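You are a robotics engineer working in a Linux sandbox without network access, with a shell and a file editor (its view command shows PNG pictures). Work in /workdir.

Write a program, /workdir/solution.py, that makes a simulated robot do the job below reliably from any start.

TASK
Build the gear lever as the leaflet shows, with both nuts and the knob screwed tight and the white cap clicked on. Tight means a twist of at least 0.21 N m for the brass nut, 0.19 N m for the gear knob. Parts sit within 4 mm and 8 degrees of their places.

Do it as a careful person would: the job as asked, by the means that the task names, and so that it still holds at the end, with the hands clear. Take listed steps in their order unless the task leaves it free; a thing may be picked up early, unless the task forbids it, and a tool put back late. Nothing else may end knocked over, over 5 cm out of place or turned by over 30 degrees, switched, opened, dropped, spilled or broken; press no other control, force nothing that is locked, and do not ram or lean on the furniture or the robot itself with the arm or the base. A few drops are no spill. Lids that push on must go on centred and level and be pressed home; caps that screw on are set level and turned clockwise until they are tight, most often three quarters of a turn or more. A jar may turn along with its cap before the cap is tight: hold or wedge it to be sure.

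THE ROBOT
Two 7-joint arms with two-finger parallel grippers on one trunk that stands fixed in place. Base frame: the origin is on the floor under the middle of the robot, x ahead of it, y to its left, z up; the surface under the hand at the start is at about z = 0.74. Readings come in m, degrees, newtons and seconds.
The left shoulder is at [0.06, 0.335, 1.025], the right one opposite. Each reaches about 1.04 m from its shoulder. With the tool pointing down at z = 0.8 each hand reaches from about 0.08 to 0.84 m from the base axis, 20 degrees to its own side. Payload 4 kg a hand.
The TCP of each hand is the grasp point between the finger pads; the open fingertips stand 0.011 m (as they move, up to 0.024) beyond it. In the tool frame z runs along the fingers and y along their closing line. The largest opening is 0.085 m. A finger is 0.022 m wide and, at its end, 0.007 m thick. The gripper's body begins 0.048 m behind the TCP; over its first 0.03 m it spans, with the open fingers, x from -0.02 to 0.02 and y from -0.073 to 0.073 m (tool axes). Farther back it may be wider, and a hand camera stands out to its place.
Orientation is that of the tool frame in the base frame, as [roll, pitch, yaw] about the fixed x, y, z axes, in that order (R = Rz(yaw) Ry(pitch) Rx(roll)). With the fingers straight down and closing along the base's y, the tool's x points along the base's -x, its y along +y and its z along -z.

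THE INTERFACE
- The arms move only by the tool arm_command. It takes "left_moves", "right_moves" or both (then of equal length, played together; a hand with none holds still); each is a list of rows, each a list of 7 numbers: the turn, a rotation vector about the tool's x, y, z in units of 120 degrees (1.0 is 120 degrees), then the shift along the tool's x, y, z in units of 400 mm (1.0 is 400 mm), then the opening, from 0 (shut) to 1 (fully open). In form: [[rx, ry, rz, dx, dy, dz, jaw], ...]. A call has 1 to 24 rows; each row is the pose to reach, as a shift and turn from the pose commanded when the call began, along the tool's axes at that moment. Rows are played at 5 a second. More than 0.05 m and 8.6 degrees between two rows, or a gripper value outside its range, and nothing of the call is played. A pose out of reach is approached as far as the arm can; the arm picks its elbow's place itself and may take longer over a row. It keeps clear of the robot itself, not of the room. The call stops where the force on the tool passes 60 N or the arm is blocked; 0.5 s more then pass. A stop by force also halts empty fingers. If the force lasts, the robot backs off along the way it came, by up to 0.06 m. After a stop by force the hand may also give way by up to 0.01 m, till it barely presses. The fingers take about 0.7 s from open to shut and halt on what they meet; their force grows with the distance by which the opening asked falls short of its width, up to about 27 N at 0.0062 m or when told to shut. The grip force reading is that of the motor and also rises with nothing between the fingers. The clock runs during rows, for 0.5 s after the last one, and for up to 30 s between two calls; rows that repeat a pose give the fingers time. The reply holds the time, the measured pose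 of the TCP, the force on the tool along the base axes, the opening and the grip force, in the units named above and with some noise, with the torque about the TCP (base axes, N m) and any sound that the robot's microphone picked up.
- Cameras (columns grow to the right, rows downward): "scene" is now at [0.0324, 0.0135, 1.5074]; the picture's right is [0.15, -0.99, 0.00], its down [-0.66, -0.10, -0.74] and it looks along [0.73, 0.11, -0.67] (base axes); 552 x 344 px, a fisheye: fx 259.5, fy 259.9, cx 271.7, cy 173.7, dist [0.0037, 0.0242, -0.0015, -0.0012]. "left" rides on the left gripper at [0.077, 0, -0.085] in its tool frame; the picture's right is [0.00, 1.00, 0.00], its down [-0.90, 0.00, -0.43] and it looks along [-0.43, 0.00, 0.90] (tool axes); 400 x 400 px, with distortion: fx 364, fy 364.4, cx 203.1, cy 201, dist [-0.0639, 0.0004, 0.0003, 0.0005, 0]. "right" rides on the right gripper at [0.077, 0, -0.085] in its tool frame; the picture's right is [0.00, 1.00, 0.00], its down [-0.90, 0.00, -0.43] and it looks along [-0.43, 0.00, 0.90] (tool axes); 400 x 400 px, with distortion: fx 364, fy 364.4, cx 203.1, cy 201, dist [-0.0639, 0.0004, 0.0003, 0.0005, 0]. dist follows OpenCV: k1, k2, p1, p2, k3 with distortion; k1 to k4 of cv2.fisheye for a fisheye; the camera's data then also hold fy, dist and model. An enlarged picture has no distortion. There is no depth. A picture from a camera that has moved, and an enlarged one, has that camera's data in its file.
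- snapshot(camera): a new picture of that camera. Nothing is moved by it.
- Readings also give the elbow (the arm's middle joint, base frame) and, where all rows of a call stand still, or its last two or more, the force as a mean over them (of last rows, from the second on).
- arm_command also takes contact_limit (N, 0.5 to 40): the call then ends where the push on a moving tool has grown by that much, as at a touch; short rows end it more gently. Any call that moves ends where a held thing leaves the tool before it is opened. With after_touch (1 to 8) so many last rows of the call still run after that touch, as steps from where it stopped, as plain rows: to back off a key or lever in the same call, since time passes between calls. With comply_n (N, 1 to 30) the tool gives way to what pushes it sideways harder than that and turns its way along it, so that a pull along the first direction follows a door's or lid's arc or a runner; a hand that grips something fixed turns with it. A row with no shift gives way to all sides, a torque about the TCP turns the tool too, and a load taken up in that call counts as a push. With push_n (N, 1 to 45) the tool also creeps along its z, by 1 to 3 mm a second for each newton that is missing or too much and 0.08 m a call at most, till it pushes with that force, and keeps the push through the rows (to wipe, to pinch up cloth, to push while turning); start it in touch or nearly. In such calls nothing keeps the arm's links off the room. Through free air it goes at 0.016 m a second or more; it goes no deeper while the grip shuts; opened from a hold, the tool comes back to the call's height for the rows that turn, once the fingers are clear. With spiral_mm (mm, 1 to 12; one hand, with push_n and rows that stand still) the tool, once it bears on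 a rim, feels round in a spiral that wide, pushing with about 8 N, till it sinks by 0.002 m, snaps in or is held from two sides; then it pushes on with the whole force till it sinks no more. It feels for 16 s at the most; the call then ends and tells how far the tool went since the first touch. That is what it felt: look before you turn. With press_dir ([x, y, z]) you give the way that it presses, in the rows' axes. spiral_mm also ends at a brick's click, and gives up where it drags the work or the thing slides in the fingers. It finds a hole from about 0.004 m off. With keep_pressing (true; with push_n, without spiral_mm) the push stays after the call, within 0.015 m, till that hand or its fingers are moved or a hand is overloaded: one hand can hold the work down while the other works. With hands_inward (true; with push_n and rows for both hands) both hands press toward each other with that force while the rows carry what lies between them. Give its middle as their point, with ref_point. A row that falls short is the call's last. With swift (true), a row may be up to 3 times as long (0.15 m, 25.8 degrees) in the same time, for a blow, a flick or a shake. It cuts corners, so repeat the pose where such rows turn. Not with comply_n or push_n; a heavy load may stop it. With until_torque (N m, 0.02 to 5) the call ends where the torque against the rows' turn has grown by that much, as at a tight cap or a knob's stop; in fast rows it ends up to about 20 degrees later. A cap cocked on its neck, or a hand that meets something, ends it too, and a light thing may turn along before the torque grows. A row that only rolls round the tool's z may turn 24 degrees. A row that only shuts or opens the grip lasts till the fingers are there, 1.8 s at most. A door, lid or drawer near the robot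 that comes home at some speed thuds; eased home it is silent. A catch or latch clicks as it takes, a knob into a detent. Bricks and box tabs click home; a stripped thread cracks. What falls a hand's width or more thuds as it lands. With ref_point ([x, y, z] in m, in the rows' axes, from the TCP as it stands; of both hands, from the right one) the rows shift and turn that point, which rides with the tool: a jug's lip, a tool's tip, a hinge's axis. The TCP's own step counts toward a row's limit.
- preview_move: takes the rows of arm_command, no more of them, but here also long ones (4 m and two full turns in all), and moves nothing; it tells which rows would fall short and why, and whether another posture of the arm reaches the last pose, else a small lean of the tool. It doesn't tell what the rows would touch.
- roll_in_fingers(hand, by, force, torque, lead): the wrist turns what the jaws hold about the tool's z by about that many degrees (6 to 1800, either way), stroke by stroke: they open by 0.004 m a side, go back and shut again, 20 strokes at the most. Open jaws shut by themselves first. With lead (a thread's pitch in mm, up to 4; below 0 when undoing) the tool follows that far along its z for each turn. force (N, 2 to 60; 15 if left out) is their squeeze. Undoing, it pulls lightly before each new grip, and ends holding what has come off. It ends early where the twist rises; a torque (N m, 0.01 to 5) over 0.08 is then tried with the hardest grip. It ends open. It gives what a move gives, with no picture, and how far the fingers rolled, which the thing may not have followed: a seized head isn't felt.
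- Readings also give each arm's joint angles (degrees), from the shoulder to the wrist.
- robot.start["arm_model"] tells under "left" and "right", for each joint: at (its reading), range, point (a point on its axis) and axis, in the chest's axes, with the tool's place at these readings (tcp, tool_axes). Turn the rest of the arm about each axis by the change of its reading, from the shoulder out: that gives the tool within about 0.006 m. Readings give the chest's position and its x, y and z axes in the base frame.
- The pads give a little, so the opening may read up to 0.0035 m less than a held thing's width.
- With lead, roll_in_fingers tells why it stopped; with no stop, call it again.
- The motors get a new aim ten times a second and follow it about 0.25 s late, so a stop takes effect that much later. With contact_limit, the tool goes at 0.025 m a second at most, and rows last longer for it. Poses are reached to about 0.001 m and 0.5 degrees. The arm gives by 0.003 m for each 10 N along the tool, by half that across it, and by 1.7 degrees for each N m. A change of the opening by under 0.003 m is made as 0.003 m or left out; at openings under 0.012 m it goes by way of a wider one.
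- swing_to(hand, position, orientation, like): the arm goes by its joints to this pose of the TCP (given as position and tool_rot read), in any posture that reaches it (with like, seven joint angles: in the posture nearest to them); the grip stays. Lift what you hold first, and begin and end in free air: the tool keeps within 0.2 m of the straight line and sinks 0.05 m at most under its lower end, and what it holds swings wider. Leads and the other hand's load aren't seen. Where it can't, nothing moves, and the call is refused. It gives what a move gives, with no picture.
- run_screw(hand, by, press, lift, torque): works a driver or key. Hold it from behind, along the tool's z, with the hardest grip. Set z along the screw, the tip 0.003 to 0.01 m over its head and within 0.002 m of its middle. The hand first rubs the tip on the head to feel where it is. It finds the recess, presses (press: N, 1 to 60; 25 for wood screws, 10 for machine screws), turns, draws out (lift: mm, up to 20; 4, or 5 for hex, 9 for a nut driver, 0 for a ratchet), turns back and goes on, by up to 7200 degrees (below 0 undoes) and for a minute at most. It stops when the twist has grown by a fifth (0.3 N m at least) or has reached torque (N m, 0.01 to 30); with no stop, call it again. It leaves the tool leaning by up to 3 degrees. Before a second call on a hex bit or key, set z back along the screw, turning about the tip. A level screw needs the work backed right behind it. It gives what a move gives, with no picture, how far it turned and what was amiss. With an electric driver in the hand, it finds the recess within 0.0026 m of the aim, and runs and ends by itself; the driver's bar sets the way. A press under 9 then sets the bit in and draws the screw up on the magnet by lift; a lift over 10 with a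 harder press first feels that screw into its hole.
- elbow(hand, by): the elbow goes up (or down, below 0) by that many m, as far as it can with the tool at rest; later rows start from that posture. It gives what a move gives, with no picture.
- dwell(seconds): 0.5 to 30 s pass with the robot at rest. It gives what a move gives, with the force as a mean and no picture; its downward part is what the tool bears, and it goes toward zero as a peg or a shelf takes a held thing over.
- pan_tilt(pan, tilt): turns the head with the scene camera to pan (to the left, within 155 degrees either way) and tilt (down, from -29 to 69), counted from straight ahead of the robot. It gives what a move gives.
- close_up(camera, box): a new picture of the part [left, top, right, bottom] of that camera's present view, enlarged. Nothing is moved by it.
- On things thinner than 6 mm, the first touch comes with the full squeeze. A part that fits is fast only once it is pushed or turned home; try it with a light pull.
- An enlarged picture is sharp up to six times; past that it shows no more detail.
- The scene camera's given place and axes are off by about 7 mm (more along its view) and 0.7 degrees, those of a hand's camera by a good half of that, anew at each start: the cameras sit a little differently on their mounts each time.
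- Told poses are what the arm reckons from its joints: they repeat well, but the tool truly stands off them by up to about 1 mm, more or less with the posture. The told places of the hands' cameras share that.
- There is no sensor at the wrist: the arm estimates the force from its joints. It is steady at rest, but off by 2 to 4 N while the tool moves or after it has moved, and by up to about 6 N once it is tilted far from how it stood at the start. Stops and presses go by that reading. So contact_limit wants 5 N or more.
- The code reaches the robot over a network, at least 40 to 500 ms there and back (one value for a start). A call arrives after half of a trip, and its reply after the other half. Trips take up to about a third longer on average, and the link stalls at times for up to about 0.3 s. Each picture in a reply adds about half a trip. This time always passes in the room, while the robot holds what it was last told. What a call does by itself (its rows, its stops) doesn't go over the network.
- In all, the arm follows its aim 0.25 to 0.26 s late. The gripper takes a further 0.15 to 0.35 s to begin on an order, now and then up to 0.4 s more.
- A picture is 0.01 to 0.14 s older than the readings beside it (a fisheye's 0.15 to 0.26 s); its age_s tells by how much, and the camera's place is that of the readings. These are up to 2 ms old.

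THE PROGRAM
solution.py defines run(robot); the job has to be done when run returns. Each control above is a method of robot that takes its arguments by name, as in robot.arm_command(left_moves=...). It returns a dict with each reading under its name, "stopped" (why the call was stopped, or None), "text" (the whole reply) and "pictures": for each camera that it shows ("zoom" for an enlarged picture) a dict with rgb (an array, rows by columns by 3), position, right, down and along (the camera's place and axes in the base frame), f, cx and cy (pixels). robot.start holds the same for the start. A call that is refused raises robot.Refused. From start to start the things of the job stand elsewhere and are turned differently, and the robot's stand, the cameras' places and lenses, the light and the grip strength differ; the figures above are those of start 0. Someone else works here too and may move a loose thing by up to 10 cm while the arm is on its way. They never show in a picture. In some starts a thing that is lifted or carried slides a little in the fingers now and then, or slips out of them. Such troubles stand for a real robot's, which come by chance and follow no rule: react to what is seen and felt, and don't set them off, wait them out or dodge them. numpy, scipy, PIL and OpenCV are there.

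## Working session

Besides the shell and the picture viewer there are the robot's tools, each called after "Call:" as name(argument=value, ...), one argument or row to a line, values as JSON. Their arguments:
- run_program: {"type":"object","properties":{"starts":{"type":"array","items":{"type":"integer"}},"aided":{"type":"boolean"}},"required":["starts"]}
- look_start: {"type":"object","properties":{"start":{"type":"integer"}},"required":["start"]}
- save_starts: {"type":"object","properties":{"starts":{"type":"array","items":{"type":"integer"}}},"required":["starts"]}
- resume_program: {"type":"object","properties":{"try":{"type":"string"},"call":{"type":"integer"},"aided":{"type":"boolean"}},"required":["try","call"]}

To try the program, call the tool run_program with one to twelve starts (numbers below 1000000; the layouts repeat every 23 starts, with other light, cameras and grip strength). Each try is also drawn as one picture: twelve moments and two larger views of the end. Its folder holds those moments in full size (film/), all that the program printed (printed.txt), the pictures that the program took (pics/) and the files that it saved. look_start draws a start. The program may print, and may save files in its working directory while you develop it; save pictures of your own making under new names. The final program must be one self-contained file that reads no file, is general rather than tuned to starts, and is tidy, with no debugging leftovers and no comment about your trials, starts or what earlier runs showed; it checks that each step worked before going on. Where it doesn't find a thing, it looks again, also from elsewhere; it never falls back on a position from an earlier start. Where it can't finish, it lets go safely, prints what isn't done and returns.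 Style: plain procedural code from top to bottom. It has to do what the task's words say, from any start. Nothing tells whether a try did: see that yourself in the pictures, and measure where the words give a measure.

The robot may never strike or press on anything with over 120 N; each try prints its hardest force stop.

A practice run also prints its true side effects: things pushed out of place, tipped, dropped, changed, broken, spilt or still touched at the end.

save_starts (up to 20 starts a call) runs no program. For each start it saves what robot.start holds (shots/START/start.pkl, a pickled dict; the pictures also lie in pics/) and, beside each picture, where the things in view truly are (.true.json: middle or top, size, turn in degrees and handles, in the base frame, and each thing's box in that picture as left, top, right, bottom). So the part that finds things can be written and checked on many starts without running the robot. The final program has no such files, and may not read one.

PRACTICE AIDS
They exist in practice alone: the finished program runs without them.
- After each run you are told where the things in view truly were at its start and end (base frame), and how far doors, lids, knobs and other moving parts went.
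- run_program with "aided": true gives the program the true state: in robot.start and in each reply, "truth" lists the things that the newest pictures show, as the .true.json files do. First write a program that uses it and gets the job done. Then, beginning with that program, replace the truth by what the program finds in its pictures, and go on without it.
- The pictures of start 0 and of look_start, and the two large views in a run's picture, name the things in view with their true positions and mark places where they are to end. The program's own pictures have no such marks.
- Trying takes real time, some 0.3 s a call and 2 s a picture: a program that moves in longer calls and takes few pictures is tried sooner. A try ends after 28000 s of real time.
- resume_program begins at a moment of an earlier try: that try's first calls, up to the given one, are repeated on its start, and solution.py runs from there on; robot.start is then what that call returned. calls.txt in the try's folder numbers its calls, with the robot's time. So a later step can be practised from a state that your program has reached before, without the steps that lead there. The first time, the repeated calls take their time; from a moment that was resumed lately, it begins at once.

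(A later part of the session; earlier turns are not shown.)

Call:
run_program(
  starts=[3,4,2,8,0,10,5,11],
  aided=true,
)

```text
start 3: the program ran to its end; ended at 808 s after 399 calls; force stops 0; side effects: none; picture: runs/024_start3/film.png
truly, at the start (base frame, m): lever housing middle [0.645, 0.041, 0.792], turned -159.0 degrees; gear lever middle [0.74, 0.369, 0.826], turned -85.0 degrees; cream ball seat middle [0.665, 0.381, 0.759], turned 74.0 degrees; blue ball seat middle [0.665, 0.174, 0.759], turned 28.0 degrees; rubber cushion middle [0.596, 0.351, 0.754], turned -85.0 degrees; cover plate middle [0.745, 0.271, 0.765], turned -4.0 degrees; cover spacer middle [0.652, 0.252, 0.768], turned 175.0 degrees; lever boot middle [0.577, -0.235, 0.766], turned 47.0 degrees; reverse collar middle [0.603, -0.32, 0.758], turned -125.0 degrees; collar spring middle [0.752, -0.325, 0.759], turned -3.0 degrees; brass nut middle [0.606, -0.12, 0.754], turned 0.0 degrees; brass nut middle [0.782, -0.222, 0.752], turned -29.0 degrees; gear knob middle [0.761, -0.099, 0.76], turned -85.0 degrees; gate cap middle [0.768, -0.281, 0.755], turned -141.0 degrees; second yellow parts board middle [0.658, -0.255, 0.751], turned -90.0 degrees; first yellow parts board middle [0.672, 0.283, 0.755], turned -85.0 degrees
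truly, at the end (base frame, m): lever housing middle [0.645, 0.042, 0.792], turned -160.0 degrees; gear lever middle [0.74, 0.369, 0.826], turned -85.0 degrees; cream ball seat middle [0.665, 0.381, 0.759], turned 74.0 degrees; blue ball seat middle [0.665, 0.174, 0.759], turned 28.0 degrees; rubber cushion middle [0.596, 0.351, 0.754], turned -85.0 degrees; cover plate middle [0.745, 0.271, 0.765], turned -4.0 degrees; cover spacer middle [0.652, 0.252, 0.768], turned 175.0 degrees; lever boot middle [0.577, -0.235, 0.766], turned 47.0 degrees; reverse collar middle [0.603, -0.32, 0.758], turned -125.0 degrees; brass nut middle [0.696, 0.061, 0.835], turned 64.0 degrees; brass nut middle [0.595, 0.023, 0.835], turned 87.0 degrees; gear knob middle [0.761, -0.099, 0.76], turned -85.0 degrees; gate cap middle [0.768, -0.281, 0.755], turned -141.0 degrees; second yellow parts board middle [0.658, -0.255, 0.751], turned -90.0 degrees; folded work t-shirt middle [0.687, -0.544, 0.769], turned -89.0 degrees; blue work t-shirt middle [0.704, 0.607, 0.788], its own corners (two of the hem, then the upper outer ends) [[0.72, 0.631, 0.811], [0.614, 0.581, 0.745], [0.69, 0.624, 0.745], [0.768, 0.49, 0.745]], the middle of its top edge [0.719, 0.562, 0.75], 13% lying open
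The gear lever is built.

start 4: the program ran to its end; ended at 875 s after 473 calls; force stops 0; side effects: none; picture: runs/024_start4/film.png
truly, at the start (base frame, m): lever housing middle [0.629, -0.05, 0.792], turned 151.0 degrees; gear lever middle [0.664, 0.339, 0.761], turned 105.0 degrees; cream ball seat middle [0.605, 0.212, 0.759], turned -160.0 degrees; blue ball seat middle [0.544, 0.229, 0.759], turned -85.0 degrees; rubber cushion middle [0.58, 0.338, 0.754], turned -128.0 degrees; cover plate middle [0.722, 0.13, 0.76], turned 84.0 degrees; cover spacer middle [0.592, 0.132, 0.768], turned 120.0 degrees; cover spacer middle [0.718, 0.321, 0.768], turned 146.0 degrees; lever boot middle [0.611, -0.191, 0.766], turned -148.0 degrees; reverse collar middle [0.652, -0.306, 0.758], turned 170.0 degrees; collar spring middle [0.521, -0.368, 0.759], turned -67.0 degrees; brass nut middle [0.564, -0.296, 0.757], turned -49.0 degrees; brass nut middle [0.676, -0.227, 0.757], turned -177.0 degrees; gear knob middle [0.702, -0.374, 0.77], turned -34.0 degrees; gate cap middle [0.64, -0.37, 0.755], turned 87.0 degrees; second yellow parts board middle [0.608, -0.305, 0.751], turned -90.0 degrees
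truly, at the end (base frame, m): lever housing middle [0.629, -0.05, 0.792], turned 151.0 degrees; gear lever middle [0.664, 0.339, 0.761], turned 105.0 degrees; cream ball seat middle [0.605, 0.212, 0.759], turned -160.0 degrees; blue ball seat middle [0.544, 0.229, 0.759], turned -85.0 degrees; rubber cushion middle [0.58, 0.338, 0.754], turned -128.0 degrees; cover plate middle [0.722, 0.13, 0.76], turned 84.0 degrees; cover spacer middle [0.592, 0.132, 0.768], turned 120.0 degrees; cover spacer middle [0.718, 0.321, 0.768], turned 146.0 degrees; lever boot middle [0.611, -0.191, 0.766], turned -148.0 degrees; reverse collar middle [0.652, -0.306, 0.758], turned 170.0 degrees; collar spring middle [0.521, -0.368, 0.759], turned -67.0 degrees; brass nut middle [0.582, -0.024, 0.835], turned -11.0 degrees; gear knob middle [0.702, -0.374, 0.77], turned -34.0 degrees; gate cap middle [0.64, -0.37, 0.755], turned 87.0 degrees; blue work t-shirt middle [0.654, 0.557, 0.788], its own corners (two of the hem, then the upper outer ends) [[0.67, 0.581, 0.811], [0.564, 0.531, 0.745], [0.64, 0.574, 0.745], [0.718, 0.44, 0.745]], the middle of its top edge [0.669, 0.512, 0.75], 13% lying open; second yellow parts board middle [0.608, -0.305, 0.751], turned -90.0 degrees
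Trouble: the nut does not get tight.
The gear lever is built.

start 2: the program ran to its end; ended at 1126 s after 625 calls; force stops 0; side effects: none; picture: runs/024_start2/film.png
truly, at the start (base frame, m): lever housing middle [0.678, -0.061, 0.792], turned 175.0 degrees; gear lever middle [0.732, 0.174, 0.762], turned 158.0 degrees; cream ball seat middle [0.663, 0.123, 0.759], turned -94.0 degrees; blue ball seat middle [0.668, 0.198, 0.759], turned -94.0 degrees; rubber cushion middle [0.756, 0.286, 0.754], turned -150.0 degrees; cover plate middle [0.663, 0.278, 0.763], turned 169.0 degrees; cover spacer middle [0.774, 0.161, 0.768], turned -27.0 degrees; cover spacer middle [0.796, 0.103, 0.768], turned -175.0 degrees; lever boot middle [0.83, -0.367, 0.764], turned 47.0 degrees; reverse collar middle [0.741, -0.349, 0.758], turned -161.0 degrees; collar spring middle [0.665, -0.286, 0.759], turned 12.0 degrees; brass nut middle [0.637, -0.243, 0.757], turned 33.0 degrees; brass nut middle [0.633, -0.345, 0.757], turned -90.0 degrees; gear knob middle [0.784, -0.24, 0.77], turned 151.0 degrees; gate cap middle [0.739, -0.411, 0.755], turned -52.0 degrees; first yellow parts board middle [0.738, 0.194, 0.755], turned -94.0 degrees
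truly, at the end (base frame, m): lever housing middle [0.678, -0.061, 0.792], turned 174.0 degrees; gear lever middle [0.678, -0.061, 0.832], turned -3.0 degrees; cream ball seat middle [0.678, -0.061, 0.787], turned -117.0 degrees; blue ball seat middle [0.668, 0.198, 0.759], turned -94.0 degrees; rubber cushion middle [0.756, 0.286, 0.754], turned -150.0 degrees; cover plate middle [0.663, 0.278, 0.763], turned 169.0 degrees; cover spacer middle [0.774, 0.161, 0.768], turned -27.0 degrees; cover spacer middle [0.796, 0.103, 0.768], turned -175.0 degrees; lever boot middle [0.83, -0.367, 0.764], turned 47.0 degrees; reverse collar middle [0.741, -0.349, 0.758], turned -161.0 degrees; brass nut middle [0.625, -0.056, 0.835], turned -55.0 degrees; gear knob middle [0.784, -0.24, 0.77], turned 151.0 degrees; gate cap middle [0.739, -0.411, 0.755], turned -52.0 degrees; second yellow parts board middle [0.708, -0.355, 0.751], turned -90.0 degrees; blue work t-shirt middle [0.754, 0.507, 0.788], its own corners (two of the hem, then the upper outer ends) [[0.77, 0.531, 0.811], [0.664, 0.481, 0.745], [0.74, 0.524, 0.745], [0.818, 0.39, 0.745]], the middle of its top edge [0.769, 0.462, 0.75], 13% lying open; wash basket middle [0.748, 0.5, 0.76], turned -90.0 degrees
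The gear lever is built.

start 8: the program ran to its end; ended at 805 s after 402 calls; force stops 0; side effects: none; picture: runs/024_start8/film.png
truly, at the start (base frame, m): lever housing middle [0.644, 0.043, 0.792], turned -17.0 degrees; gear lever middle [0.697, 0.275, 0.764], turned 172.0 degrees; cream ball seat middle [0.573, 0.207, 0.759], turned -94.0 degrees; blue ball seat middle [0.578, 0.282, 0.759], turned -94.0 degrees; rubber cushion middle [0.664, 0.33, 0.754], turned 93.0 degrees; cover plate middle [0.708, 0.174, 0.762], turned 179.0 degrees; cover spacer middle [0.621, 0.328, 0.768], turned 81.0 degrees; cover spacer middle [0.637, 0.425, 0.748], turned 177.0 degrees; lever boot middle [0.616, -0.235, 0.766], turned -167.0 degrees; reverse collar middle [0.736, -0.15, 0.758], turned 89.0 degrees; collar spring middle [0.583, -0.33, 0.759], turned -90.0 degrees; brass nut middle [0.678, -0.125, 0.752], turned 93.0 degrees; brass nut middle [0.657, -0.332, 0.757], turned 176.0 degrees; gear knob middle [0.696, -0.258, 0.77], turned -45.0 degrees; gate cap middle [0.758, -0.328, 0.755], turned -92.0 degrees; second yellow parts board middle [0.658, -0.255, 0.751], turned -90.0 degrees
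truly, at the end (base frame, m): lever housing middle [0.644, 0.043, 0.792], turned -17.0 degrees; gear lever middle [0.697, 0.275, 0.764], turned 172.0 degrees; cream ball seat middle [0.573, 0.207, 0.759], turned -94.0 degrees; blue ball seat middle [0.578, 0.282, 0.759], turned -94.0 degrees; rubber cushion middle [0.664, 0.33, 0.754], turned 93.0 degrees; cover plate middle [0.708, 0.174, 0.762], turned 179.0 degrees; cover spacer middle [0.696, 0.027, 0.803], turned 50.0 degrees; cover spacer middle [0.593, 0.059, 0.803], turned 116.0 degrees; lever boot middle [0.616, -0.235, 0.766], turned -167.0 degrees; reverse collar middle [0.736, -0.15, 0.758], turned 89.0 degrees; collar spring middle [0.583, -0.33, 0.759], turned -90.0 degrees; brass nut middle [0.592, 0.059, 0.835], turned 65.0 degrees; brass nut middle [0.696, 0.027, 0.835], turned -64.0 degrees; gear knob middle [0.696, -0.258, 0.77], turned -45.0 degrees; gate cap middle [0.758, -0.328, 0.755], turned -92.0 degrees; folded work t-shirt middle [0.687, -0.544, 0.769], turned -89.0 degrees
The gear lever is built.

start 0: the program ran to its end; ended at 1179 s after 693 calls; force stops 0; side effects: none; picture: runs/024_start0/film.png
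truly, at the start (base frame, m): lever housing middle [0.644, -0.009, 0.792], turned -79.0 degrees; gear lever middle [0.592, 0.34, 0.762], turned 132.0 degrees; cream ball seat middle [0.543, 0.189, 0.759], turned -84.0 degrees; blue ball seat middle [0.535, 0.263, 0.759], turned -84.0 degrees; rubber cushion middle [0.527, 0.338, 0.754], turned -84.0 degrees; cover plate middle [0.677, 0.21, 0.766], turned -97.0 degrees; cover spacer middle [0.63, 0.354, 0.768], turned 50.0 degrees; cover spacer middle [0.693, 0.368, 0.768], turned 169.0 degrees; lever boot middle [0.636, -0.151, 0.766], turned 83.0 degrees; reverse collar middle [0.712, -0.314, 0.758], turned -172.0 degrees; collar spring middle [0.573, -0.189, 0.759], turned 138.0 degrees; brass nut middle [0.537, -0.297, 0.757], turned -144.0 degrees; brass nut middle [0.633, -0.255, 0.757], turned 77.0 degrees; gear knob middle [0.779, -0.2, 0.761], turned -86.0 degrees; gate cap middle [0.694, -0.262, 0.755], turned -62.0 degrees; second yellow parts board middle [0.608, -0.255, 0.751], turned -90.0 degrees
truly, at the end (base frame, m): lever housing middle [0.644, -0.009, 0.792], turned -79.0 degrees; gear lever middle [0.645, -0.008, 0.832], turned -78.0 degrees; cream ball seat middle [0.644, -0.009, 0.787], turned -131.0 degrees; blue ball seat middle [0.535, 0.263, 0.759], turned -84.0 degrees; rubber cushion middle [0.527, 0.338, 0.754], turned -84.0 degrees; cover plate middle [0.645, -0.009, 0.83], turned -79.0 degrees; cover spacer middle [0.655, -0.062, 0.803], turned -25.0 degrees; cover spacer middle [0.634, 0.045, 0.803], turned 121.0 degrees; lever boot middle [0.645, -0.009, 0.844], turned 121.0 degrees; reverse collar middle [0.645, -0.009, 0.868], turned -84.0 degrees; brass nut middle [0.537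, -0.297, 0.757], turned -144.0 degrees; brass nut middle [0.633, -0.255, 0.757], turned 77.0 degrees; gear knob middle [0.645, -0.008, 0.915], turned 169.0 degrees; gate cap middle [0.646, -0.008, 0.935], turned 40.0 degrees; blue work t-shirt middle [0.654, 0.607, 0.788], its own corners (two of the hem, then the upper outer ends) [[0.67, 0.631, 0.811], [0.564, 0.581, 0.745], [0.64, 0.624, 0.745], [0.718, 0.49, 0.745]], the middle of its top edge [0.669, 0.562, 0.75], 13% lying open; folded work t-shirt middle [0.637, -0.544, 0.769], turned -89.0 degrees
Trouble: the left hand was stopped: stopped in row 4 (left hand): the held thing left the tool; the commanded pose is now the measured one.
Trouble: the boot is no longer where it was.
Trouble: the right hand was stopped: stopped in row 4 (right hand): the held thing left the tool; the commanded pose is now the measured one.
The gear lever is built.

start 10: the program ran to its end; ended at 811 s after 382 calls; force stops 0; side effects: none; picture: runs/024_start10/film.png
truly, at the start (base frame, m): lever housing middle [0.609, -0.025, 0.792], turned -168.0 degrees; gear lever middle [0.606, 0.209, 0.762], turned 29.0 degrees; cream ball seat middle [0.536, 0.164, 0.759], turned -90.0 degrees; blue ball seat middle [0.727, 0.325, 0.756], turned -95.0 degrees; rubber cushion middle [0.538, 0.287, 0.754], turned 10.0 degrees; cover plate middle [0.676, 0.202, 0.766], turned -90.0 degrees; cover spacer middle [0.624, 0.257, 0.768], turned 59.0 degrees; cover spacer middle [0.732, 0.175, 0.758], turned -104.0 degrees; lever boot middle [0.619, -0.198, 0.766], turned -89.0 degrees; reverse collar middle [0.555, -0.178, 0.758], turned -76.0 degrees; collar spring middle [0.671, -0.211, 0.759], turned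 101.0 degrees; brass nut middle [0.611, -0.337, 0.757], turned -57.0 degrees; brass nut middle [0.525, -0.298, 0.757], turned -28.0 degrees; gear knob middle [0.801, -0.2, 0.76], turned 112.0 degrees; gate cap middle [0.698, -0.304, 0.755], turned -28.0 degrees; first yellow parts board middle [0.606, 0.24, 0.755], turned -90.0 degrees
truly, at the end (base frame, m): lever housing middle [0.609, -0.025, 0.792], turned -168.0 degrees; gear lever middle [0.608, -0.025, 0.832], turned 12.0 degrees; cream ball seat middle [0.608, -0.025, 0.787], turned -104.0 degrees; blue ball seat middle [0.727, 0.325, 0.756], turned -95.0 degrees; rubber cushion middle [0.538, 0.287, 0.754], turned 10.0 degrees; cover plate middle [0.676, 0.202, 0.766], turned -90.0 degrees; cover spacer middle [0.624, 0.257, 0.768], turned 59.0 degrees; cover spacer middle [0.732, 0.175, 0.758], turned -104.0 degrees; lever boot middle [0.619, -0.198, 0.766], turned -89.0 degrees; reverse collar middle [0.555, -0.178, 0.758], turned -76.0 degrees; collar spring middle [0.671, -0.211, 0.759], turned 101.0 degrees; brass nut middle [0.611, -0.337, 0.757], turned -57.0 degrees; brass nut middle [0.525, -0.298, 0.757], turned -28.0 degrees; gear knob middle [0.608, -0.025, 0.915], turned -85.0 degrees; gate cap middle [0.608, -0.025, 0.934], turned 14.0 degrees; blue work t-shirt middle [0.654, 0.557, 0.788], its own corners (two of the hem, then the upper outer ends) [[0.67, 0.581, 0.811], [0.564, 0.531, 0.745], [0.64, 0.574, 0.745], [0.718, 0.439, 0.745]], the middle of its top edge [0.669, 0.511, 0.75], 13% lying open
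The gear lever is built.

start 5: the program ran to its end; ended at 638 s after 327 calls; force stops 0; side effects: none; picture: runs/024_start5/film.png
truly, at the start (base frame, m): lever housing middle [0.634, 0.072, 0.792], turned -24.0 degrees; gear lever middle [0.718, 0.414, 0.826], turned -93.0 degrees; cream ball seat middle [0.566, 0.267, 0.759], turned -93.0 degrees; blue ball seat middle [0.638, 0.442, 0.759], turned -75.0 degrees; rubber cushion middle [0.573, 0.417, 0.754], turned -93.0 degrees; cover plate middle [0.708, 0.297, 0.766], turned -93.0 degrees; cover spacer middle [0.601, 0.36, 0.768], turned 49.0 degrees; cover spacer middle [0.645, 0.377, 0.768], turned -77.0 degrees; lever boot middle [0.64, -0.158, 0.766], turned -134.0 degrees; reverse collar middle [0.706, -0.212, 0.758], turned -7.0 degrees; brass nut middle [0.597, -0.086, 0.757], turned 61.0 degrees; gear knob middle [0.744, -0.103, 0.77], turned 42.0 degrees; first yellow parts board middle [0.64, 0.338, 0.755], turned -93.0 degrees; folded work t-shirt middle [0.687, -0.494, 0.769], turned -89.0 degrees; folded work t-shirt middle [0.704, -0.489, 0.749], turned -91.0 degrees
truly, at the end (base frame, m): lever housing middle [0.634, 0.072, 0.792], turned -24.0 degrees; gear lever middle [0.634, 0.072, 0.832], turned 158.0 degrees; cream ball seat middle [0.634, 0.072, 0.787], turned -84.0 degrees; blue ball seat middle [0.638, 0.442, 0.759], turned -75.0 degrees; rubber cushion middle [0.573, 0.417, 0.754], turned -93.0 degrees; cover plate middle [0.708, 0.297, 0.766], turned -93.0 degrees; cover spacer middle [0.601, 0.36, 0.768], turned 49.0 degrees; cover spacer middle [0.645, 0.377, 0.768], turned -77.0 degrees; lever boot middle [0.64, -0.158, 0.766], turned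 -134.0 degrees; reverse collar middle [0.706, -0.212, 0.758], turned -7.0 degrees; brass nut middle [0.597, -0.086, 0.757], turned 61.0 degrees; gear knob middle [0.634, 0.072, 0.915], turned 89.0 degrees; gate cap middle [0.634, 0.072, 0.934], turned 69.0 degrees; first yellow parts board middle [0.64, 0.338, 0.755], turned -93.0 degrees; folded work t-shirt middle [0.687, -0.494, 0.769], turned -89.0 degrees; folded work t-shirt middle [0.704, -0.489, 0.749], turned -91.0 degrees
The gear lever is built.

start 11: the program ran to its end; ended at 990 s after 478 calls; force stops 1, the hardest at 60 N; side effects: none; picture: runs/024_start11/film.png
truly, at the start (base frame, m): lever housing middle [0.606, 0.023, 0.792], turned -12.0 degrees; gear lever middle [0.588, 0.399, 0.762], turned 92.0 degrees; cream ball seat middle [0.535, 0.178, 0.755], turned 156.0 degrees; blue ball seat middle [0.523, 0.308, 0.759], turned -92.0 degrees; rubber cushion middle [0.7, 0.321, 0.754], turned 46.0 degrees; cover plate middle [0.694, 0.192, 0.761], turned -48.0 degrees; cover spacer middle [0.587, 0.263, 0.768], turned -61.0 degrees; cover spacer middle [0.634, 0.356, 0.768], turned 147.0 degrees; lever boot middle [0.677, -0.122, 0.763], turned -79.0 degrees; reverse collar middle [0.615, -0.208, 0.758], turned 47.0 degrees; brass nut middle [0.536, -0.221, 0.757], turned 162.0 degrees; brass nut middle [0.673, -0.267, 0.757], turned 1.0 degrees; gear knob middle [0.795, -0.248, 0.76], turned 12.0 degrees; gate cap middle [0.613, -0.335, 0.755], turned -90.0 degrees; first yellow parts board middle [0.593, 0.305, 0.755], turned -93.0 degrees; folded work t-shirt middle [0.637, -0.544, 0.769], turned -89.0 degrees
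truly, at the end (base frame, m): lever housing middle [0.606, 0.023, 0.792], turned -12.0 degrees; gear lever middle [0.606, 0.023, 0.832], turned -9.0 degrees; cream ball seat middle [0.606, 0.023, 0.787], turned -168.0 degrees; blue ball seat middle [0.523, 0.308, 0.759], turned -92.0 degrees; rubber cushion middle [0.7, 0.321, 0.754], turned 46.0 degrees; cover plate middle [0.605, 0.023, 0.83], turned 168.0 degrees; cover spacer middle [0.553, 0.034, 0.803], turned -123.0 degrees; cover spacer middle [0.659, 0.012, 0.803], turned 102.0 degrees; lever boot middle [0.606, 0.023, 0.844], turned 10.0 degrees; reverse collar middle [0.606, 0.023, 0.868], turned 115.0 degrees; collar spring middle [0.606, 0.023, 0.885], turned -17.0 degrees; brass nut middle [0.536, -0.221, 0.757], turned 162.0 degrees; brass nut middle [0.673, -0.267, 0.757], turned 1.0 degrees; gear knob middle [0.606, 0.023, 0.915], turned 33.0 degrees; gate cap middle [0.613, -0.335, 0.755], turned -90.0 degrees; folded work t-shirt middle [0.637, -0.544, 0.769], turned -89.0 degrees
Trouble: the right hand fell short of its aim.
Trouble: the right hand was stopped: stopped in row 5 (right hand): the force on the tool passed its limit at 60 N (the readings are from after the stop); the commanded pose is now the measured one.
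Trouble: the right hand fell short of its aim.
The gear lever is built.
```

```bash
cd /workdir; for k in 3 4 2 8 10; do echo == $k; grep -E "STEP|twists|exp|stop:|work|PRINT|END" runs/024_start$k/log.txt | cut -c1-520; done
```

```text
== 3
  67   99 STEP 7 nut cpu 137
 127  235   work left sweep 180 lean 0 [ 34.   49.7   9.9  59.5  -8.   71.4 -45.6]
 164  344   stop: stopped in row 9 (left hand): the torque grew by the amount asked; the commanded pose is now the measured one w 0.0276 [-0.3, 0.9, 0.6]
 167  348   stop: stopped in row 3 (left hand): the torque grew by the amount asked; the commanded pose is now the measured one w 0.0276 [-0.6, -1.0, 0.0]
 167  348   twists 181/-0.04 180/0.11 179/0.12 180/0.00 180/0.06 180/0.10 180/0.07 180/0.02 179/-0.02 180/-0.03 180/-0.02 *167/-0.04 *17/-0.07
 168  348   exp start (89.0, 0.835)
 172  352   exp 0.15 ['*20/-0.12'] (89.0, 0.835)
 179  362   stop: stopped in row 4 (left hand): the torque grew by the amount asked; the commanded pose is now the measured one w 0.0276 [-0.9, -0.5, -0.5]
 180  362   exp 0.22 ['*42/-0.08'] (88.0, 0.835)
 188  371   exp 0.28 ['*48/0.03'] (88.0, 0.835)
 192  381   exp 0.34 ['180/0.09'] (88.0, 0.835)
 196  390   exp 0.4 ['180/0.12'] (88.0, 0.835)
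 200  399   exp 0.47 ['180/0.01'] (88.0, 0.835)
 204  407   exp 0.55 ['180/0.06'] (87.0, 0.835)
 208  415   exp 0.7 ['180/0.17'] (87.0, 0.835)
 211  419   stop: stopped in row 3 (left hand): the torque grew by the amount asked; the commanded pose is now the measured one w 0.0276 [0.3, -0.4, 0.6]
 212  419   exp 0.28 ['*17/-0.04'] (87.0, 0.835)
 218  432   exp roll 0.25 ['fingers rolled: 30.0', 'strokes: 1'] (87.0, 0.835)
 229  452   exp roll 0.4 ['fingers rolled: 30.0', 'strokes: 1'] (87.0, 0.835)
 233  458 STEP 8 nut cpu 147
 289  561   work left sweep 180 lean 0 [ 23.2  64.3   2.1  27.9  -2.   88.  -42.3]
 326  676   stop: stopped in row 9 (left hand): the torque grew by the amount asked; the commanded pose is now the measured one w 0.0279 [0.2, -1.7, 0.9]
 329  680   stop: stopped in row 3 (left hand): the torque grew by the amount asked; the commanded pose is now the measured one w 0.0276 [-0.4, -0.7, 0.2]
 329  680   twists 180/0.09 180/0.02 181/0.08 180/0.05 180/0.16 180/0.00 180/0.11 180/0.02 180/0.19 180/0.04 180/0.00 *180/0.28 *7/-0.09
 330  680   exp start (66.0, 0.835)
 333  684   stop: stopped in row 2 (left hand): the torque grew by the amount asked; the commanded pose is now the measured one w 0.0279 [-0.2, 0.4, 0.6]
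 334  684   exp 0.15 ['*1/-0.11'] (66.0, 0.835)
 338  688   exp 0.22 ['*4/-0.19'] (66.0, 0.835)
 342  699   exp 0.28 ['180/0.09'] (65.0, 0.835)
 347  708   stop: stopped in row 4 (left hand): the torque grew by the amount asked; the commanded pose is now the measured one w 0.0276 [-1.7, -0.6, -0.3]
 348  708   exp 0.34 ['*58/0.06'] (65.0, 0.835)
 356  722   exp 0.4 ['180/0.05'] (65.0, 0.835)
 360  733   exp 0.47 ['180/0.22'] (65.0, 0.835)
 364  744   exp 0.55 ['180/0.08'] (65.0, 0.835)
 372  758   exp 0.7 ['180/0.25'] (64.0, 0.835)
 375  762   stop: stopped in row 2 (left hand): the torque grew by the amount asked; the commanded pose is now the measured one w 0.0276 [-0.3, -0.5, 0.2]
 376  762   exp 0.28 ['*4/-0.17'] (64.0, 0.835)
 382  776   exp roll 0.25 ['fingers rolled: 30.0', 'strokes: 1'] (64.0, 0.835)
 391  794   exp roll 0.4 ['fingers rolled: 30.0', 'strokes: 1'] (64.0, 0.835)
 398  804 PRINT The gear lever is built.
 399  808 END cpu 155 MB 430
== 4
  65   82 STEP 7 nut cpu 137
 104  172   work right sweep 180 lean 0 [ 18.4  58.6 -12.3  41.6  10.4  80.4  49.5]
 120  219   stop: stopped in row 9 (right hand): the torque grew by the amount asked; the commanded pose is now the measured one w 0.0278 [1.2, -1.0, -0.8]
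 133  248   stop: stopped in row 6 (right hand): the torque grew by the amount asked; the commanded pose is now the measured one w 0.0278 [-1.4, 1.6, -0.1]
 146  273   stop: stopped in row 2 (right hand): the torque grew by the amount asked; the commanded pose is now the measured one w 0.0278 [-0.3, 0.6, -0.5]
 158  302   stop: stopped in row 3 (right hand): the torque grew by the amount asked; the commanded pose is now the measured one w 0.0278 [-0.4, 0.3, 0.4]
 158  302   twists 180/0.18 180/-0.13 180/-0.01 180/0.21 *155/-0.03 180/0.00 180/0.16 *102/-0.09 180/-0.04 180/0.25 *6/0.00 180/-0.22 180/-0.17 180/-0.01 *11/-0.19
 159  302   exp start (-121.0, 0.835)
 162  306   stop: stopped in row 2 (right hand): the torque grew by the amount asked; the commanded pose is now the measured one w 0.0281 [2.2, -0.1, -1.7]
 163  306   exp 0.15 ['*2/-0.11'] (-121.0, 0.835)
 171  313   exp 0.22 ['*3/-0.06'] (-121.0, 0.835)
 174  318   stop: stopped in row 3 (right hand): the torque grew by the amount asked; the commanded pose is now the measured one w 0.0278 [-0.6, -0.5, 0.4]
 175  318   exp 0.28 ['*37/-0.51'] (-121.0, 0.835)
 179  328   exp 0.34 ['180/0.18'] (-122.0, 0.835)
 183  337   exp 0.4 ['180/0.06'] (-123.0, 0.835)
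 191  351   exp 0.47 ['180/0.03'] (-124.0, 0.835)
 199  365   exp 0.55 ['180/0.09'] (-124.0, 0.835)
 203  375   exp 0.7 ['180/0.12'] (-125.0, 0.835)
 207  379   exp 0.28 ['*6/-0.19'] (-125.0, 0.835)
 213  400   exp roll 0.25 ['fingers rolled: 16.0', 'strokes: 2', 'stopped: the twist at the wrist rose to the torque asked for'] (-125.0, 0.835)
 224  420   exp roll 0.4 ['fingers rolled: 30.0', 'strokes: 1'] (-125.0, 0.835)
 234  442   twists 180/0.30
 235  442 PRINT Trouble: the nut does not get tight.
 242  450   work right sweep 180 lean 0 [ 16.1  60.1 -21.1  40.1  18.3  82.1  46.4]
 257  468   twists *9/-0.19 *35/-0.05
 258  468   exp start (-126.0, 0.835)
 261  472   stop: stopped in row 2 (right hand): the torque grew by the amount asked; the commanded pose is now the measured one w 0.0278 [0.5, -1.2, 0.2]
 262  472   exp 0.15 ['*1/-0.15'] (-126.0, 0.835)
 269  479   stop: stopped in row 3 (right hand): the torque grew by the amount asked; the commanded pose is now the measured one w 0.0278 [-0.6, 1.1, -0.5]
 270  479   exp 0.22 ['*13/0.01'] (-126.0, 0.835)
 274  483   exp 0.28 ['*12/-0.25'] (-126.0, 0.835)
 278  494   exp 0.34 ['180/-0.19'] (-126.0, 0.835)
 282  502   exp 0.4 ['180/0.36'] (-126.0, 0.835)
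 286  511   exp 0.47 ['180/0.11'] (-126.0, 0.835)
 290  519   exp 0.55 ['180/0.28'] (-126.0, 0.835)
 294  528   exp 0.7 ['180/0.32'] (-126.0, 0.835)
 298  531   exp 0.28 ['*5/-0.06'] (-126.0, 0.835)
 302  550   exp roll 0.25 ['fingers rolled: 13.0', 'strokes: 2', 'stopped: the twist at the wrist rose to the torque asked for'] (-126.0, 0.835)
 313  570   exp roll 0.4 ['fingers rolled: 30.0', 'strokes: 1'] (-126.0, 0.835)
 320  579 STEP 8 nut cpu 145
 362  640   work left sweep 180 lean 0 [  40.9   51.7   16.7   56.1  -13.7   73.8 -117.7]
 407  746   stop: stopped in row 9 (left hand): the torque grew by the amount asked; the commanded pose is now the measured one w 0.0278 [-0.3, 0.9, 2.3]
 414  754   stop: stopped in row 3 (left hand): the torque grew by the amount asked; the commanded pose is now the measured one w 0.0278 [-0.2, -0.4, 2.2]
 414  754   twists 180/-0.06 180/0.05 180/0.08 180/0.01 180/0.06 180/0.06 180/-0.03 180/0.00 180/0.06 180/0.04 180/0.20 *150/0.01 *15/-0.10
 415  754   exp start (-4.0, 0.835)
 422  762   stop: stopped in row 2 (left hand): the torque grew by the amount asked; the commanded pose is now the measured one w 0.0278 [-0.4, 0.1, 2.1]
 423  762   exp 0.15 ['*1/0.05'] (-4.0, 0.835)
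 427  765   exp 0.22 ['*3/-0.23'] (-1.0, 0.835)
 430  772   stop: stopped in row 7 (left hand): the torque grew by the amount asked; the commanded pose is now the measured one w 0.0281 [-1.2, -0.8, 2.5]
 431  772   exp 0.28 ['*98/-0.12'] (-5.0, 0.835)
 435  782   exp 0.34 ['180/0.15'] (-7.0, 0.835)
 439  792   exp 0.4 ['180/0.22'] (-9.0, 0.835)
 443  801   exp 0.47 ['180/0.07'] (-11.0, 0.835)
 447  809   exp 0.55 ['180/0.04'] (-11.0, 0.835)
 451  817   exp 0.7 ['180/-0.15'] (-11.0, 0.835)
 455  827   exp 0.28 ['180/0.21'] (-11.0, 0.835)
 460  846   exp roll 0.25 ['fingers rolled: 2.0', 'strokes: 2', 'stopped: the twist at the wrist rose to the torque asked for'] (-11.0, 0.835)
 467  862   exp roll 0.4 ['fingers rolled: 30.0', 'strokes: 1'] (-11.0, 0.835)
 471  869 PRINT The gear lever is built.
 473  875 END cpu 152 MB 431
== 2
  65   99 STEP 0 cream seat cpu 136
  98  183 STEP 1 lever cpu 141
 157  284 STEP 7 nut cpu 149
 201  374   work right sweep 60 lean 8 [ 15.7  62.3 -18.5  35.1  14.9  76.8  13.7]
 353  680   stop: stopped in row 4 (right hand): the torque grew by the amount asked; the commanded pose is now the measured one w 0.0276 [-0.5, -0.2, -2.1]
 356  686   stop: stopped in row 6 (right hand): the torque grew by the amount asked; the commanded pose is now the measured one w 0.0276 [0.0, -0.2, -0.7]
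 356  686   twists 60/0.05 60/0.17 60/0.05 60/0.06 60/0.07 60/-0.12 60/0.22 60/0.22 60/0.20 60/0.08 60/-0.02 60/0.00 60/0.12 60/-0.08 60/0.04 60/0.00 60/0.05 60/0.11 60/0.05 60/-0.06 60/0.21 60/-0.04 60/0.07 60/0.14 60/-0.01 60/0.00 60/0.25 60/-0.02 60/-0.03 60/0.10 60/0.18 60/0.18 60/0.11 60/0.22 60/0.21 60/0.30 *11/-0.16 *27/-0.25
 357  686   exp start (98.0, 0.835)
 364  695   stop: stopped in row 3 (right hand): the torque grew by the amount asked; the commanded pose is now the measured one w 0.0276 [-1.2, 0.3, -1.4]
 365  695   exp 0.15 ['*3/-0.27'] (100.0, 0.835)
 372  704   stop: stopped in row 2 (right hand): the torque grew by the amount asked; the commanded pose is now the measured one w 0.0279 [-0.5, 0.1, -0.1]
 373  704   exp 0.22 ['*1/-0.22'] (101.0, 0.835)
 380  714   stop: stopped in row 5 (right hand): the torque grew by the amount asked; the commanded pose is now the measured one w 0.0276 [-0.4, -0.4, -1.1]
 381  714   exp 0.28 ['*24/-0.08'] (100.0, 0.835)
 386  721   stop: stopped in row 4 (right hand): the torque grew by the amount asked; the commanded pose is now the measured one w 0.0279 [-0.7, -1.2, -0.8]
 387  721   exp 0.34 ['*18/-0.07'] (99.0, 0.835)
 394  732   stop: stopped in row 6 (right hand): the torque grew by the amount asked; the commanded pose is now the measured one w 0.0279 [-1.9, -0.4, -1.0]
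 395  732   exp 0.4 ['*29/-0.29'] (98.0, 0.835)
 399  740   exp 0.47 ['60/0.19'] (98.0, 0.835)
 403  747   exp 0.55 ['60/0.20'] (98.0, 0.835)
 407  755   exp 0.7 ['60/0.40'] (98.0, 0.835)
 414  765   stop: stopped in row 5 (right hand): the torque grew by the amount asked; the commanded pose is now the measured one w 0.0276 [-0.2, -0.6, -0.2]
 415  765   exp 0.28 ['*24/0.13'] (98.0, 0.835)
 417  767 STEP 8 nut cpu 155
 453  827   work right sweep 90 lean 0 [ 37.3  52.4  27.1  57.  -21.4  74.8  24.8]
 549 1009   stop: stopped in row 3 (right hand): the torque grew by the amount asked; the commanded pose is now the measured one w 0.0279 [-2.1, -0.8, -0.9]
 556 1018   twists 90/0.19 91/-0.12 91/-0.18 91/0.14 90/0.03 91/-0.20 90/-0.03 90/-0.07 90/-0.14 91/-0.13 90/0.14 91/0.20 91/-0.20 91/0.19 90/0.06 90/0.09 91/0.12 91/0.14 90/-0.01 90/0.00 90/0.05 90/-0.20 90/0.05 *82/-0.37 90/0.21 90/0.28 90/0.23 *2/-0.12 *19/-0.21
 557 1018   exp start (-53.0, 0.835)
 564 1027   stop: stopped in row 2 (right hand): the torque grew by the amount asked; the commanded pose is now the measured one w 0.0276 [-1.6, -0.1, -0.1]
 565 1027   exp 0.15 ['*1/-0.16'] (-47.0, 0.835)
 569 1031   exp 0.22 ['*3/-0.13'] (-45.0, 0.835)
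 572 1036   stop: stopped in row 3 (right hand): the torque grew by the amount asked; the commanded pose is now the measured one w 0.0276 [-0.6, 1.6, -1.2]
 573 1036   exp 0.28 ['*27/-0.25'] (-55.0, 0.835)
 577 1041   exp 0.34 ['*20/-0.32'] (-55.0, 0.835)
 585 1052   exp 0.4 ['90/0.20'] (-55.0, 0.835)
 589 1059   exp 0.47 ['90/0.35'] (-55.0, 0.835)
 593 1066   exp 0.55 ['90/0.24'] (-55.0, 0.835)
 597 1072   exp 0.7 ['90/0.24'] (-55.0, 0.835)
 603 1079   exp 0.28 ['*19/-0.09'] (-55.0, 0.835)
 609 1098   exp roll 0.25 ['fingers rolled: 2.0', 'strokes: 2', 'stopped: the twist at the wrist rose to the torque asked for'] (-55.0, 0.835)
 620 1116   exp roll 0.4 ['fingers rolled: 30.0', 'strokes: 1'] (-55.0, 0.835)
 624 1122 PRINT The gear lever is built.
 625 1126 END cpu 162 MB 430
== 8
  65   94 STEP 4 spacer cpu 143
  96  178 STEP 5 spacer cpu 148
 213  396 STEP 7 nut cpu 246
 247  458   work left sweep 180 lean 0 [ 24.2  68.7  -8.4  18.7   7.5  93.  -39.2]
 288  584   stop: stopped in row 9 (left hand): the torque grew by the amount asked; the commanded pose is now the measured one w 0.0275 [-0.9, 2.5, 2.5]
 295  593   stop: stopped in row 2 (left hand): the torque grew by the amount asked; the commanded pose is now the measured one w 0.0275 [0.7, 0.8, 1.3]
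 296  594   twists 180/-0.06 180/-0.03 180/-0.02 180/0.18 180/0.03 180/-0.06 180/-0.06 180/0.05 180/-0.03 180/-0.08 180/-0.18 *165/-0.17 *5/-0.17
 297  594 STEP 8 nut cpu 252
 338  668   work left sweep 180 lean 0 [  35.9   47.5   18.4   65.4  -14.1   69.4 -120.7]
 395  794   stop: stopped in row 9 (left hand): the torque grew by the amount asked; the commanded pose is now the measured one w 0.0279 [1.3, 0.2, 2.5]
 398  798   stop: stopped in row 3 (left hand): the torque grew by the amount asked; the commanded pose is now the measured one w 0.0279 [1.1, -1.6, 0.2]
 399  800   twists 180/-0.01 180/-0.03 180/0.02 180/0.20 180/-0.02 179/-0.10 179/0.03 180/-0.01 180/-0.05 180/0.03 180/0.15 *145/-0.28 *7/-0.27
 400  800 PRINT The gear lever is built.
 402  805 END cpu 258 MB 430
== 10
  66  116 STEP 0 cream seat cpu 138
  97  210 STEP 1 lever cpu 143
 155  317 STEP 12 knob cpu 150
 211  429   work right sweep 180 lean 0 [ 21.8  50.1 -21.2  44.3  15.8  87.7  81.2]
 219  446   stop: stopped in row 7 (right hand): the torque grew by the amount asked; the commanded pose is now the measured one w 0.0429 [-0.6, 0.8, -0.1]
 244  519   stop: stopped in row 5 (right hand): the torque grew by the amount asked; the commanded pose is now the measured one w 0.0432 [1.5, -0.1, -0.7]
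 262  571   stop: stopped in row 8 (right hand): the torque grew by the amount asked; the commanded pose is now the measured one w 0.0429 [-1.2, -1.2, -1.4]
 265  576   stop: stopped in row 3 (right hand): the torque grew by the amount asked; the commanded pose is now the measured one w 0.0432 [-0.2, -1.2, -1.5]
 265  576   twists *124/0.16 180/-0.12 180/0.11 180/-0.10 180/0.18 180/-0.07 180/0.22 *65/0.36 180/0.19 180/0.08 180/-0.18 180/-0.03 *129/-0.33 *21/-0.21
 266  576   exp start (-81.0, 0.915)
 270  581   exp 0.15 ['*9/-0.52'] (-78.0, 0.915)
 277  593   stop: stopped in row 4 (right hand): the torque grew by the amount asked; the commanded pose is now the measured one w 0.0432 [0.6, -1.0, 0.0]
 278  593   exp 0.22 ['*32/-0.44'] (-80.0, 0.915)
 281  600   stop: stopped in row 5 (right hand): the torque grew by the amount asked; the commanded pose is now the measured one w 0.0432 [0.2, 0.1, -2.6]
 282  600   exp 0.28 ['*61/0.17'] (-82.0, 0.915)
 285  606   stop: stopped in row 3 (right hand): the torque grew by the amount asked; the commanded pose is now the measured one w 0.0432 [-0.9, -0.5, -1.2]
 286  606   exp 0.34 ['*12/-0.12'] (-79.0, 0.915)
 293  618   stop: stopped in row 4 (right hand): the torque grew by the amount asked; the commanded pose is now the measured one w 0.0429 [0.1, -0.6, 0.0]
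 294  618   exp 0.4 ['*32/-0.44'] (-77.0, 0.915)
 301  632   stop: stopped in row 7 (right hand): the torque grew by the amount asked; the commanded pose is now the measured one w 0.0432 [0.3, 0.2, -0.3]
 302  632   exp 0.47 ['*101/-0.18'] (-78.0, 0.915)
 306  644   exp 0.55 ['179/0.33'] (-86.0, 0.915)
 310  656   exp 0.7 ['179/0.08'] (-86.0, 0.915)
 313  662   stop: stopped in row 2 (right hand): the torque grew by the amount asked; the commanded pose is now the measured one w 0.0429 [-0.4, -0.3, 0.1]
 314  662   exp 0.28 ['*2/-0.21'] (-81.0, 0.915)
 320  684   exp roll 0.25 ['fingers rolled: 2.0', 'strokes: 2', 'stopped: the twist at the wrist rose to the torque asked for'] (-86.0, 0.915)
 328  711   exp roll 0.4 ['fingers rolled: 2.0', 'strokes: 2', 'stopped: the twist at the wrist rose to the torque asked for'] (-85.0, 0.915)
 335  722 STEP 13 cap cpu 158
 375  796   work right sweep 0 lean 0 [ 24.5  48.9 -13.8  44.2  10.7  87.6  53.7]
 381  806 PRINT The gear lever is built.
 382  811 END cpu 163 MB 431
```

```bash
cd /workdir; grep -n -B12 -A12 -E "ARRIVE" runs/024_start11/log.txt | cut -c1-330 | head -80
```

```text
1:   2    5   ARRIVE the right hand fell short of its aim ['reach_for', 'park', 'travel', 'survey', 'get_bearings'] miss [127 239 -190] [  1.   1. 138.] from [ -29.4   23.2   18.6   77.7   -7.3   80.2 -132.3] to [ -39.    34.9    4.5   26.5   -2.5  117.7 -117. ] goal [420 -400 1020] [ 0.  0. -1.] (array([0.]), array([[-37.683591
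2-          6.54069177,  69.89275223, -17.16009702]]))
3-   2    5 PRINT Trouble: the right hand fell short of its aim.
4-   4    8     arm_command right {} stopped in row 5 (right hand): the force on the tool passed its limit at 60 N (the readings are from after the stop); the commanded pose is now the measured one [] [477.1 -668.8 1198.9] [-1.8, -0.3, 0.5]
5:   4    8   ARRIVE the right hand was stopped: stopped in row 5 (right hand): t ['reach_for', 'park', 'travel', 'survey', 'get_bearings'] miss [146 233 -179] [  0.   1. 121.] from [ -39.    34.9    4.5   26.5   -2.5  117.7 -117. ] to [-3.890e+01  3.740e+01  5.000e-01  2.420e+01  1.000e-01  1.175e+02
6- -1.015e+02] goal [420 -400 1020] [ 0.  0. -1.] (array([0.]), array([[-37.68359108,  11.29653067, -33.09721503, 100.72818433,
7-          6.54069177,  69.89275223, -17.16009702]]))
8-   4    8 PRINT Trouble: the right hand was stopped: stopped in row 5 (right hand): the force on the tool passed its limit at 60 N (the readings are from after the stop); the commanded pose is now the measured one.
9:   6   11   ARRIVE the right hand fell short of its aim ['reach_for', 'park', 'travel', 'survey', 'get_bearings'] miss [147 225 -184] [  1.   2. 107.] from [-3.890e+01  3.740e+01  5.000e-01  2.420e+01  1.000e-01  1.175e+02
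10- -1.015e+02] to [-38.4  36.5  -1.2  24.9   1.5 116.8 -88.7] goal [420 -400 1020] [ 0.  0. -1.] (array([0.]), array([[-37.68359108,  11.29653067, -33.09721503, 100.72818433,
11-          6.54069177,  69.89275223, -17.16009702]]))
12-   6   11 PRINT Trouble: the right hand fell short of its aim.
13-   8   17     elbow left {}  [] [505.0 201.0 992.8] [0.4, 0.0, -0.8]
14-  39   74 calibrated left [-2.3 -5.1 -1.0 -3.2 -1.1 6.5] [605.7 22.5]
15-  68  117     elbow right {}  [] [533.8 22.1 937.8] [-1.0, 1.6, -0.5]
16-  71  122 calibrated right [1.9 1.3 4.0 1.6 -8.8 5.0] [606.9 23.3]
17-  71  122 stock ['housing', 'second board', 'first board', 'tray', 'leaflet', 'shirts'] [('lever', '[587 398 762]'), ('blue seat', '[521 306 759]'), ('collar', '[616 -208 759]'), ('plate', '[693 191 761]'), ('cushion', '[700 320 756]'), ('knob', '[797 -249 760]'), ('boot', '[678 -123 763]'), ('cream seat', '[535 176 757]'), (
18-  71  122 STEP 0 cream seat cpu 144
19-  80  173   fit1 refind cream seat 0.59 3 views at [535 177 755] moved [-0 0 -1] err[-0.4 -1.2 0.5] tilt 22.3/23
20-  80  173  take right cream seat slant 0 lean 22 tip 6.5 clearance 9
21-  83  189     elbow right {}  [] [534.7 169.2 824.8] [1.3, 0.5, -0.6]
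```

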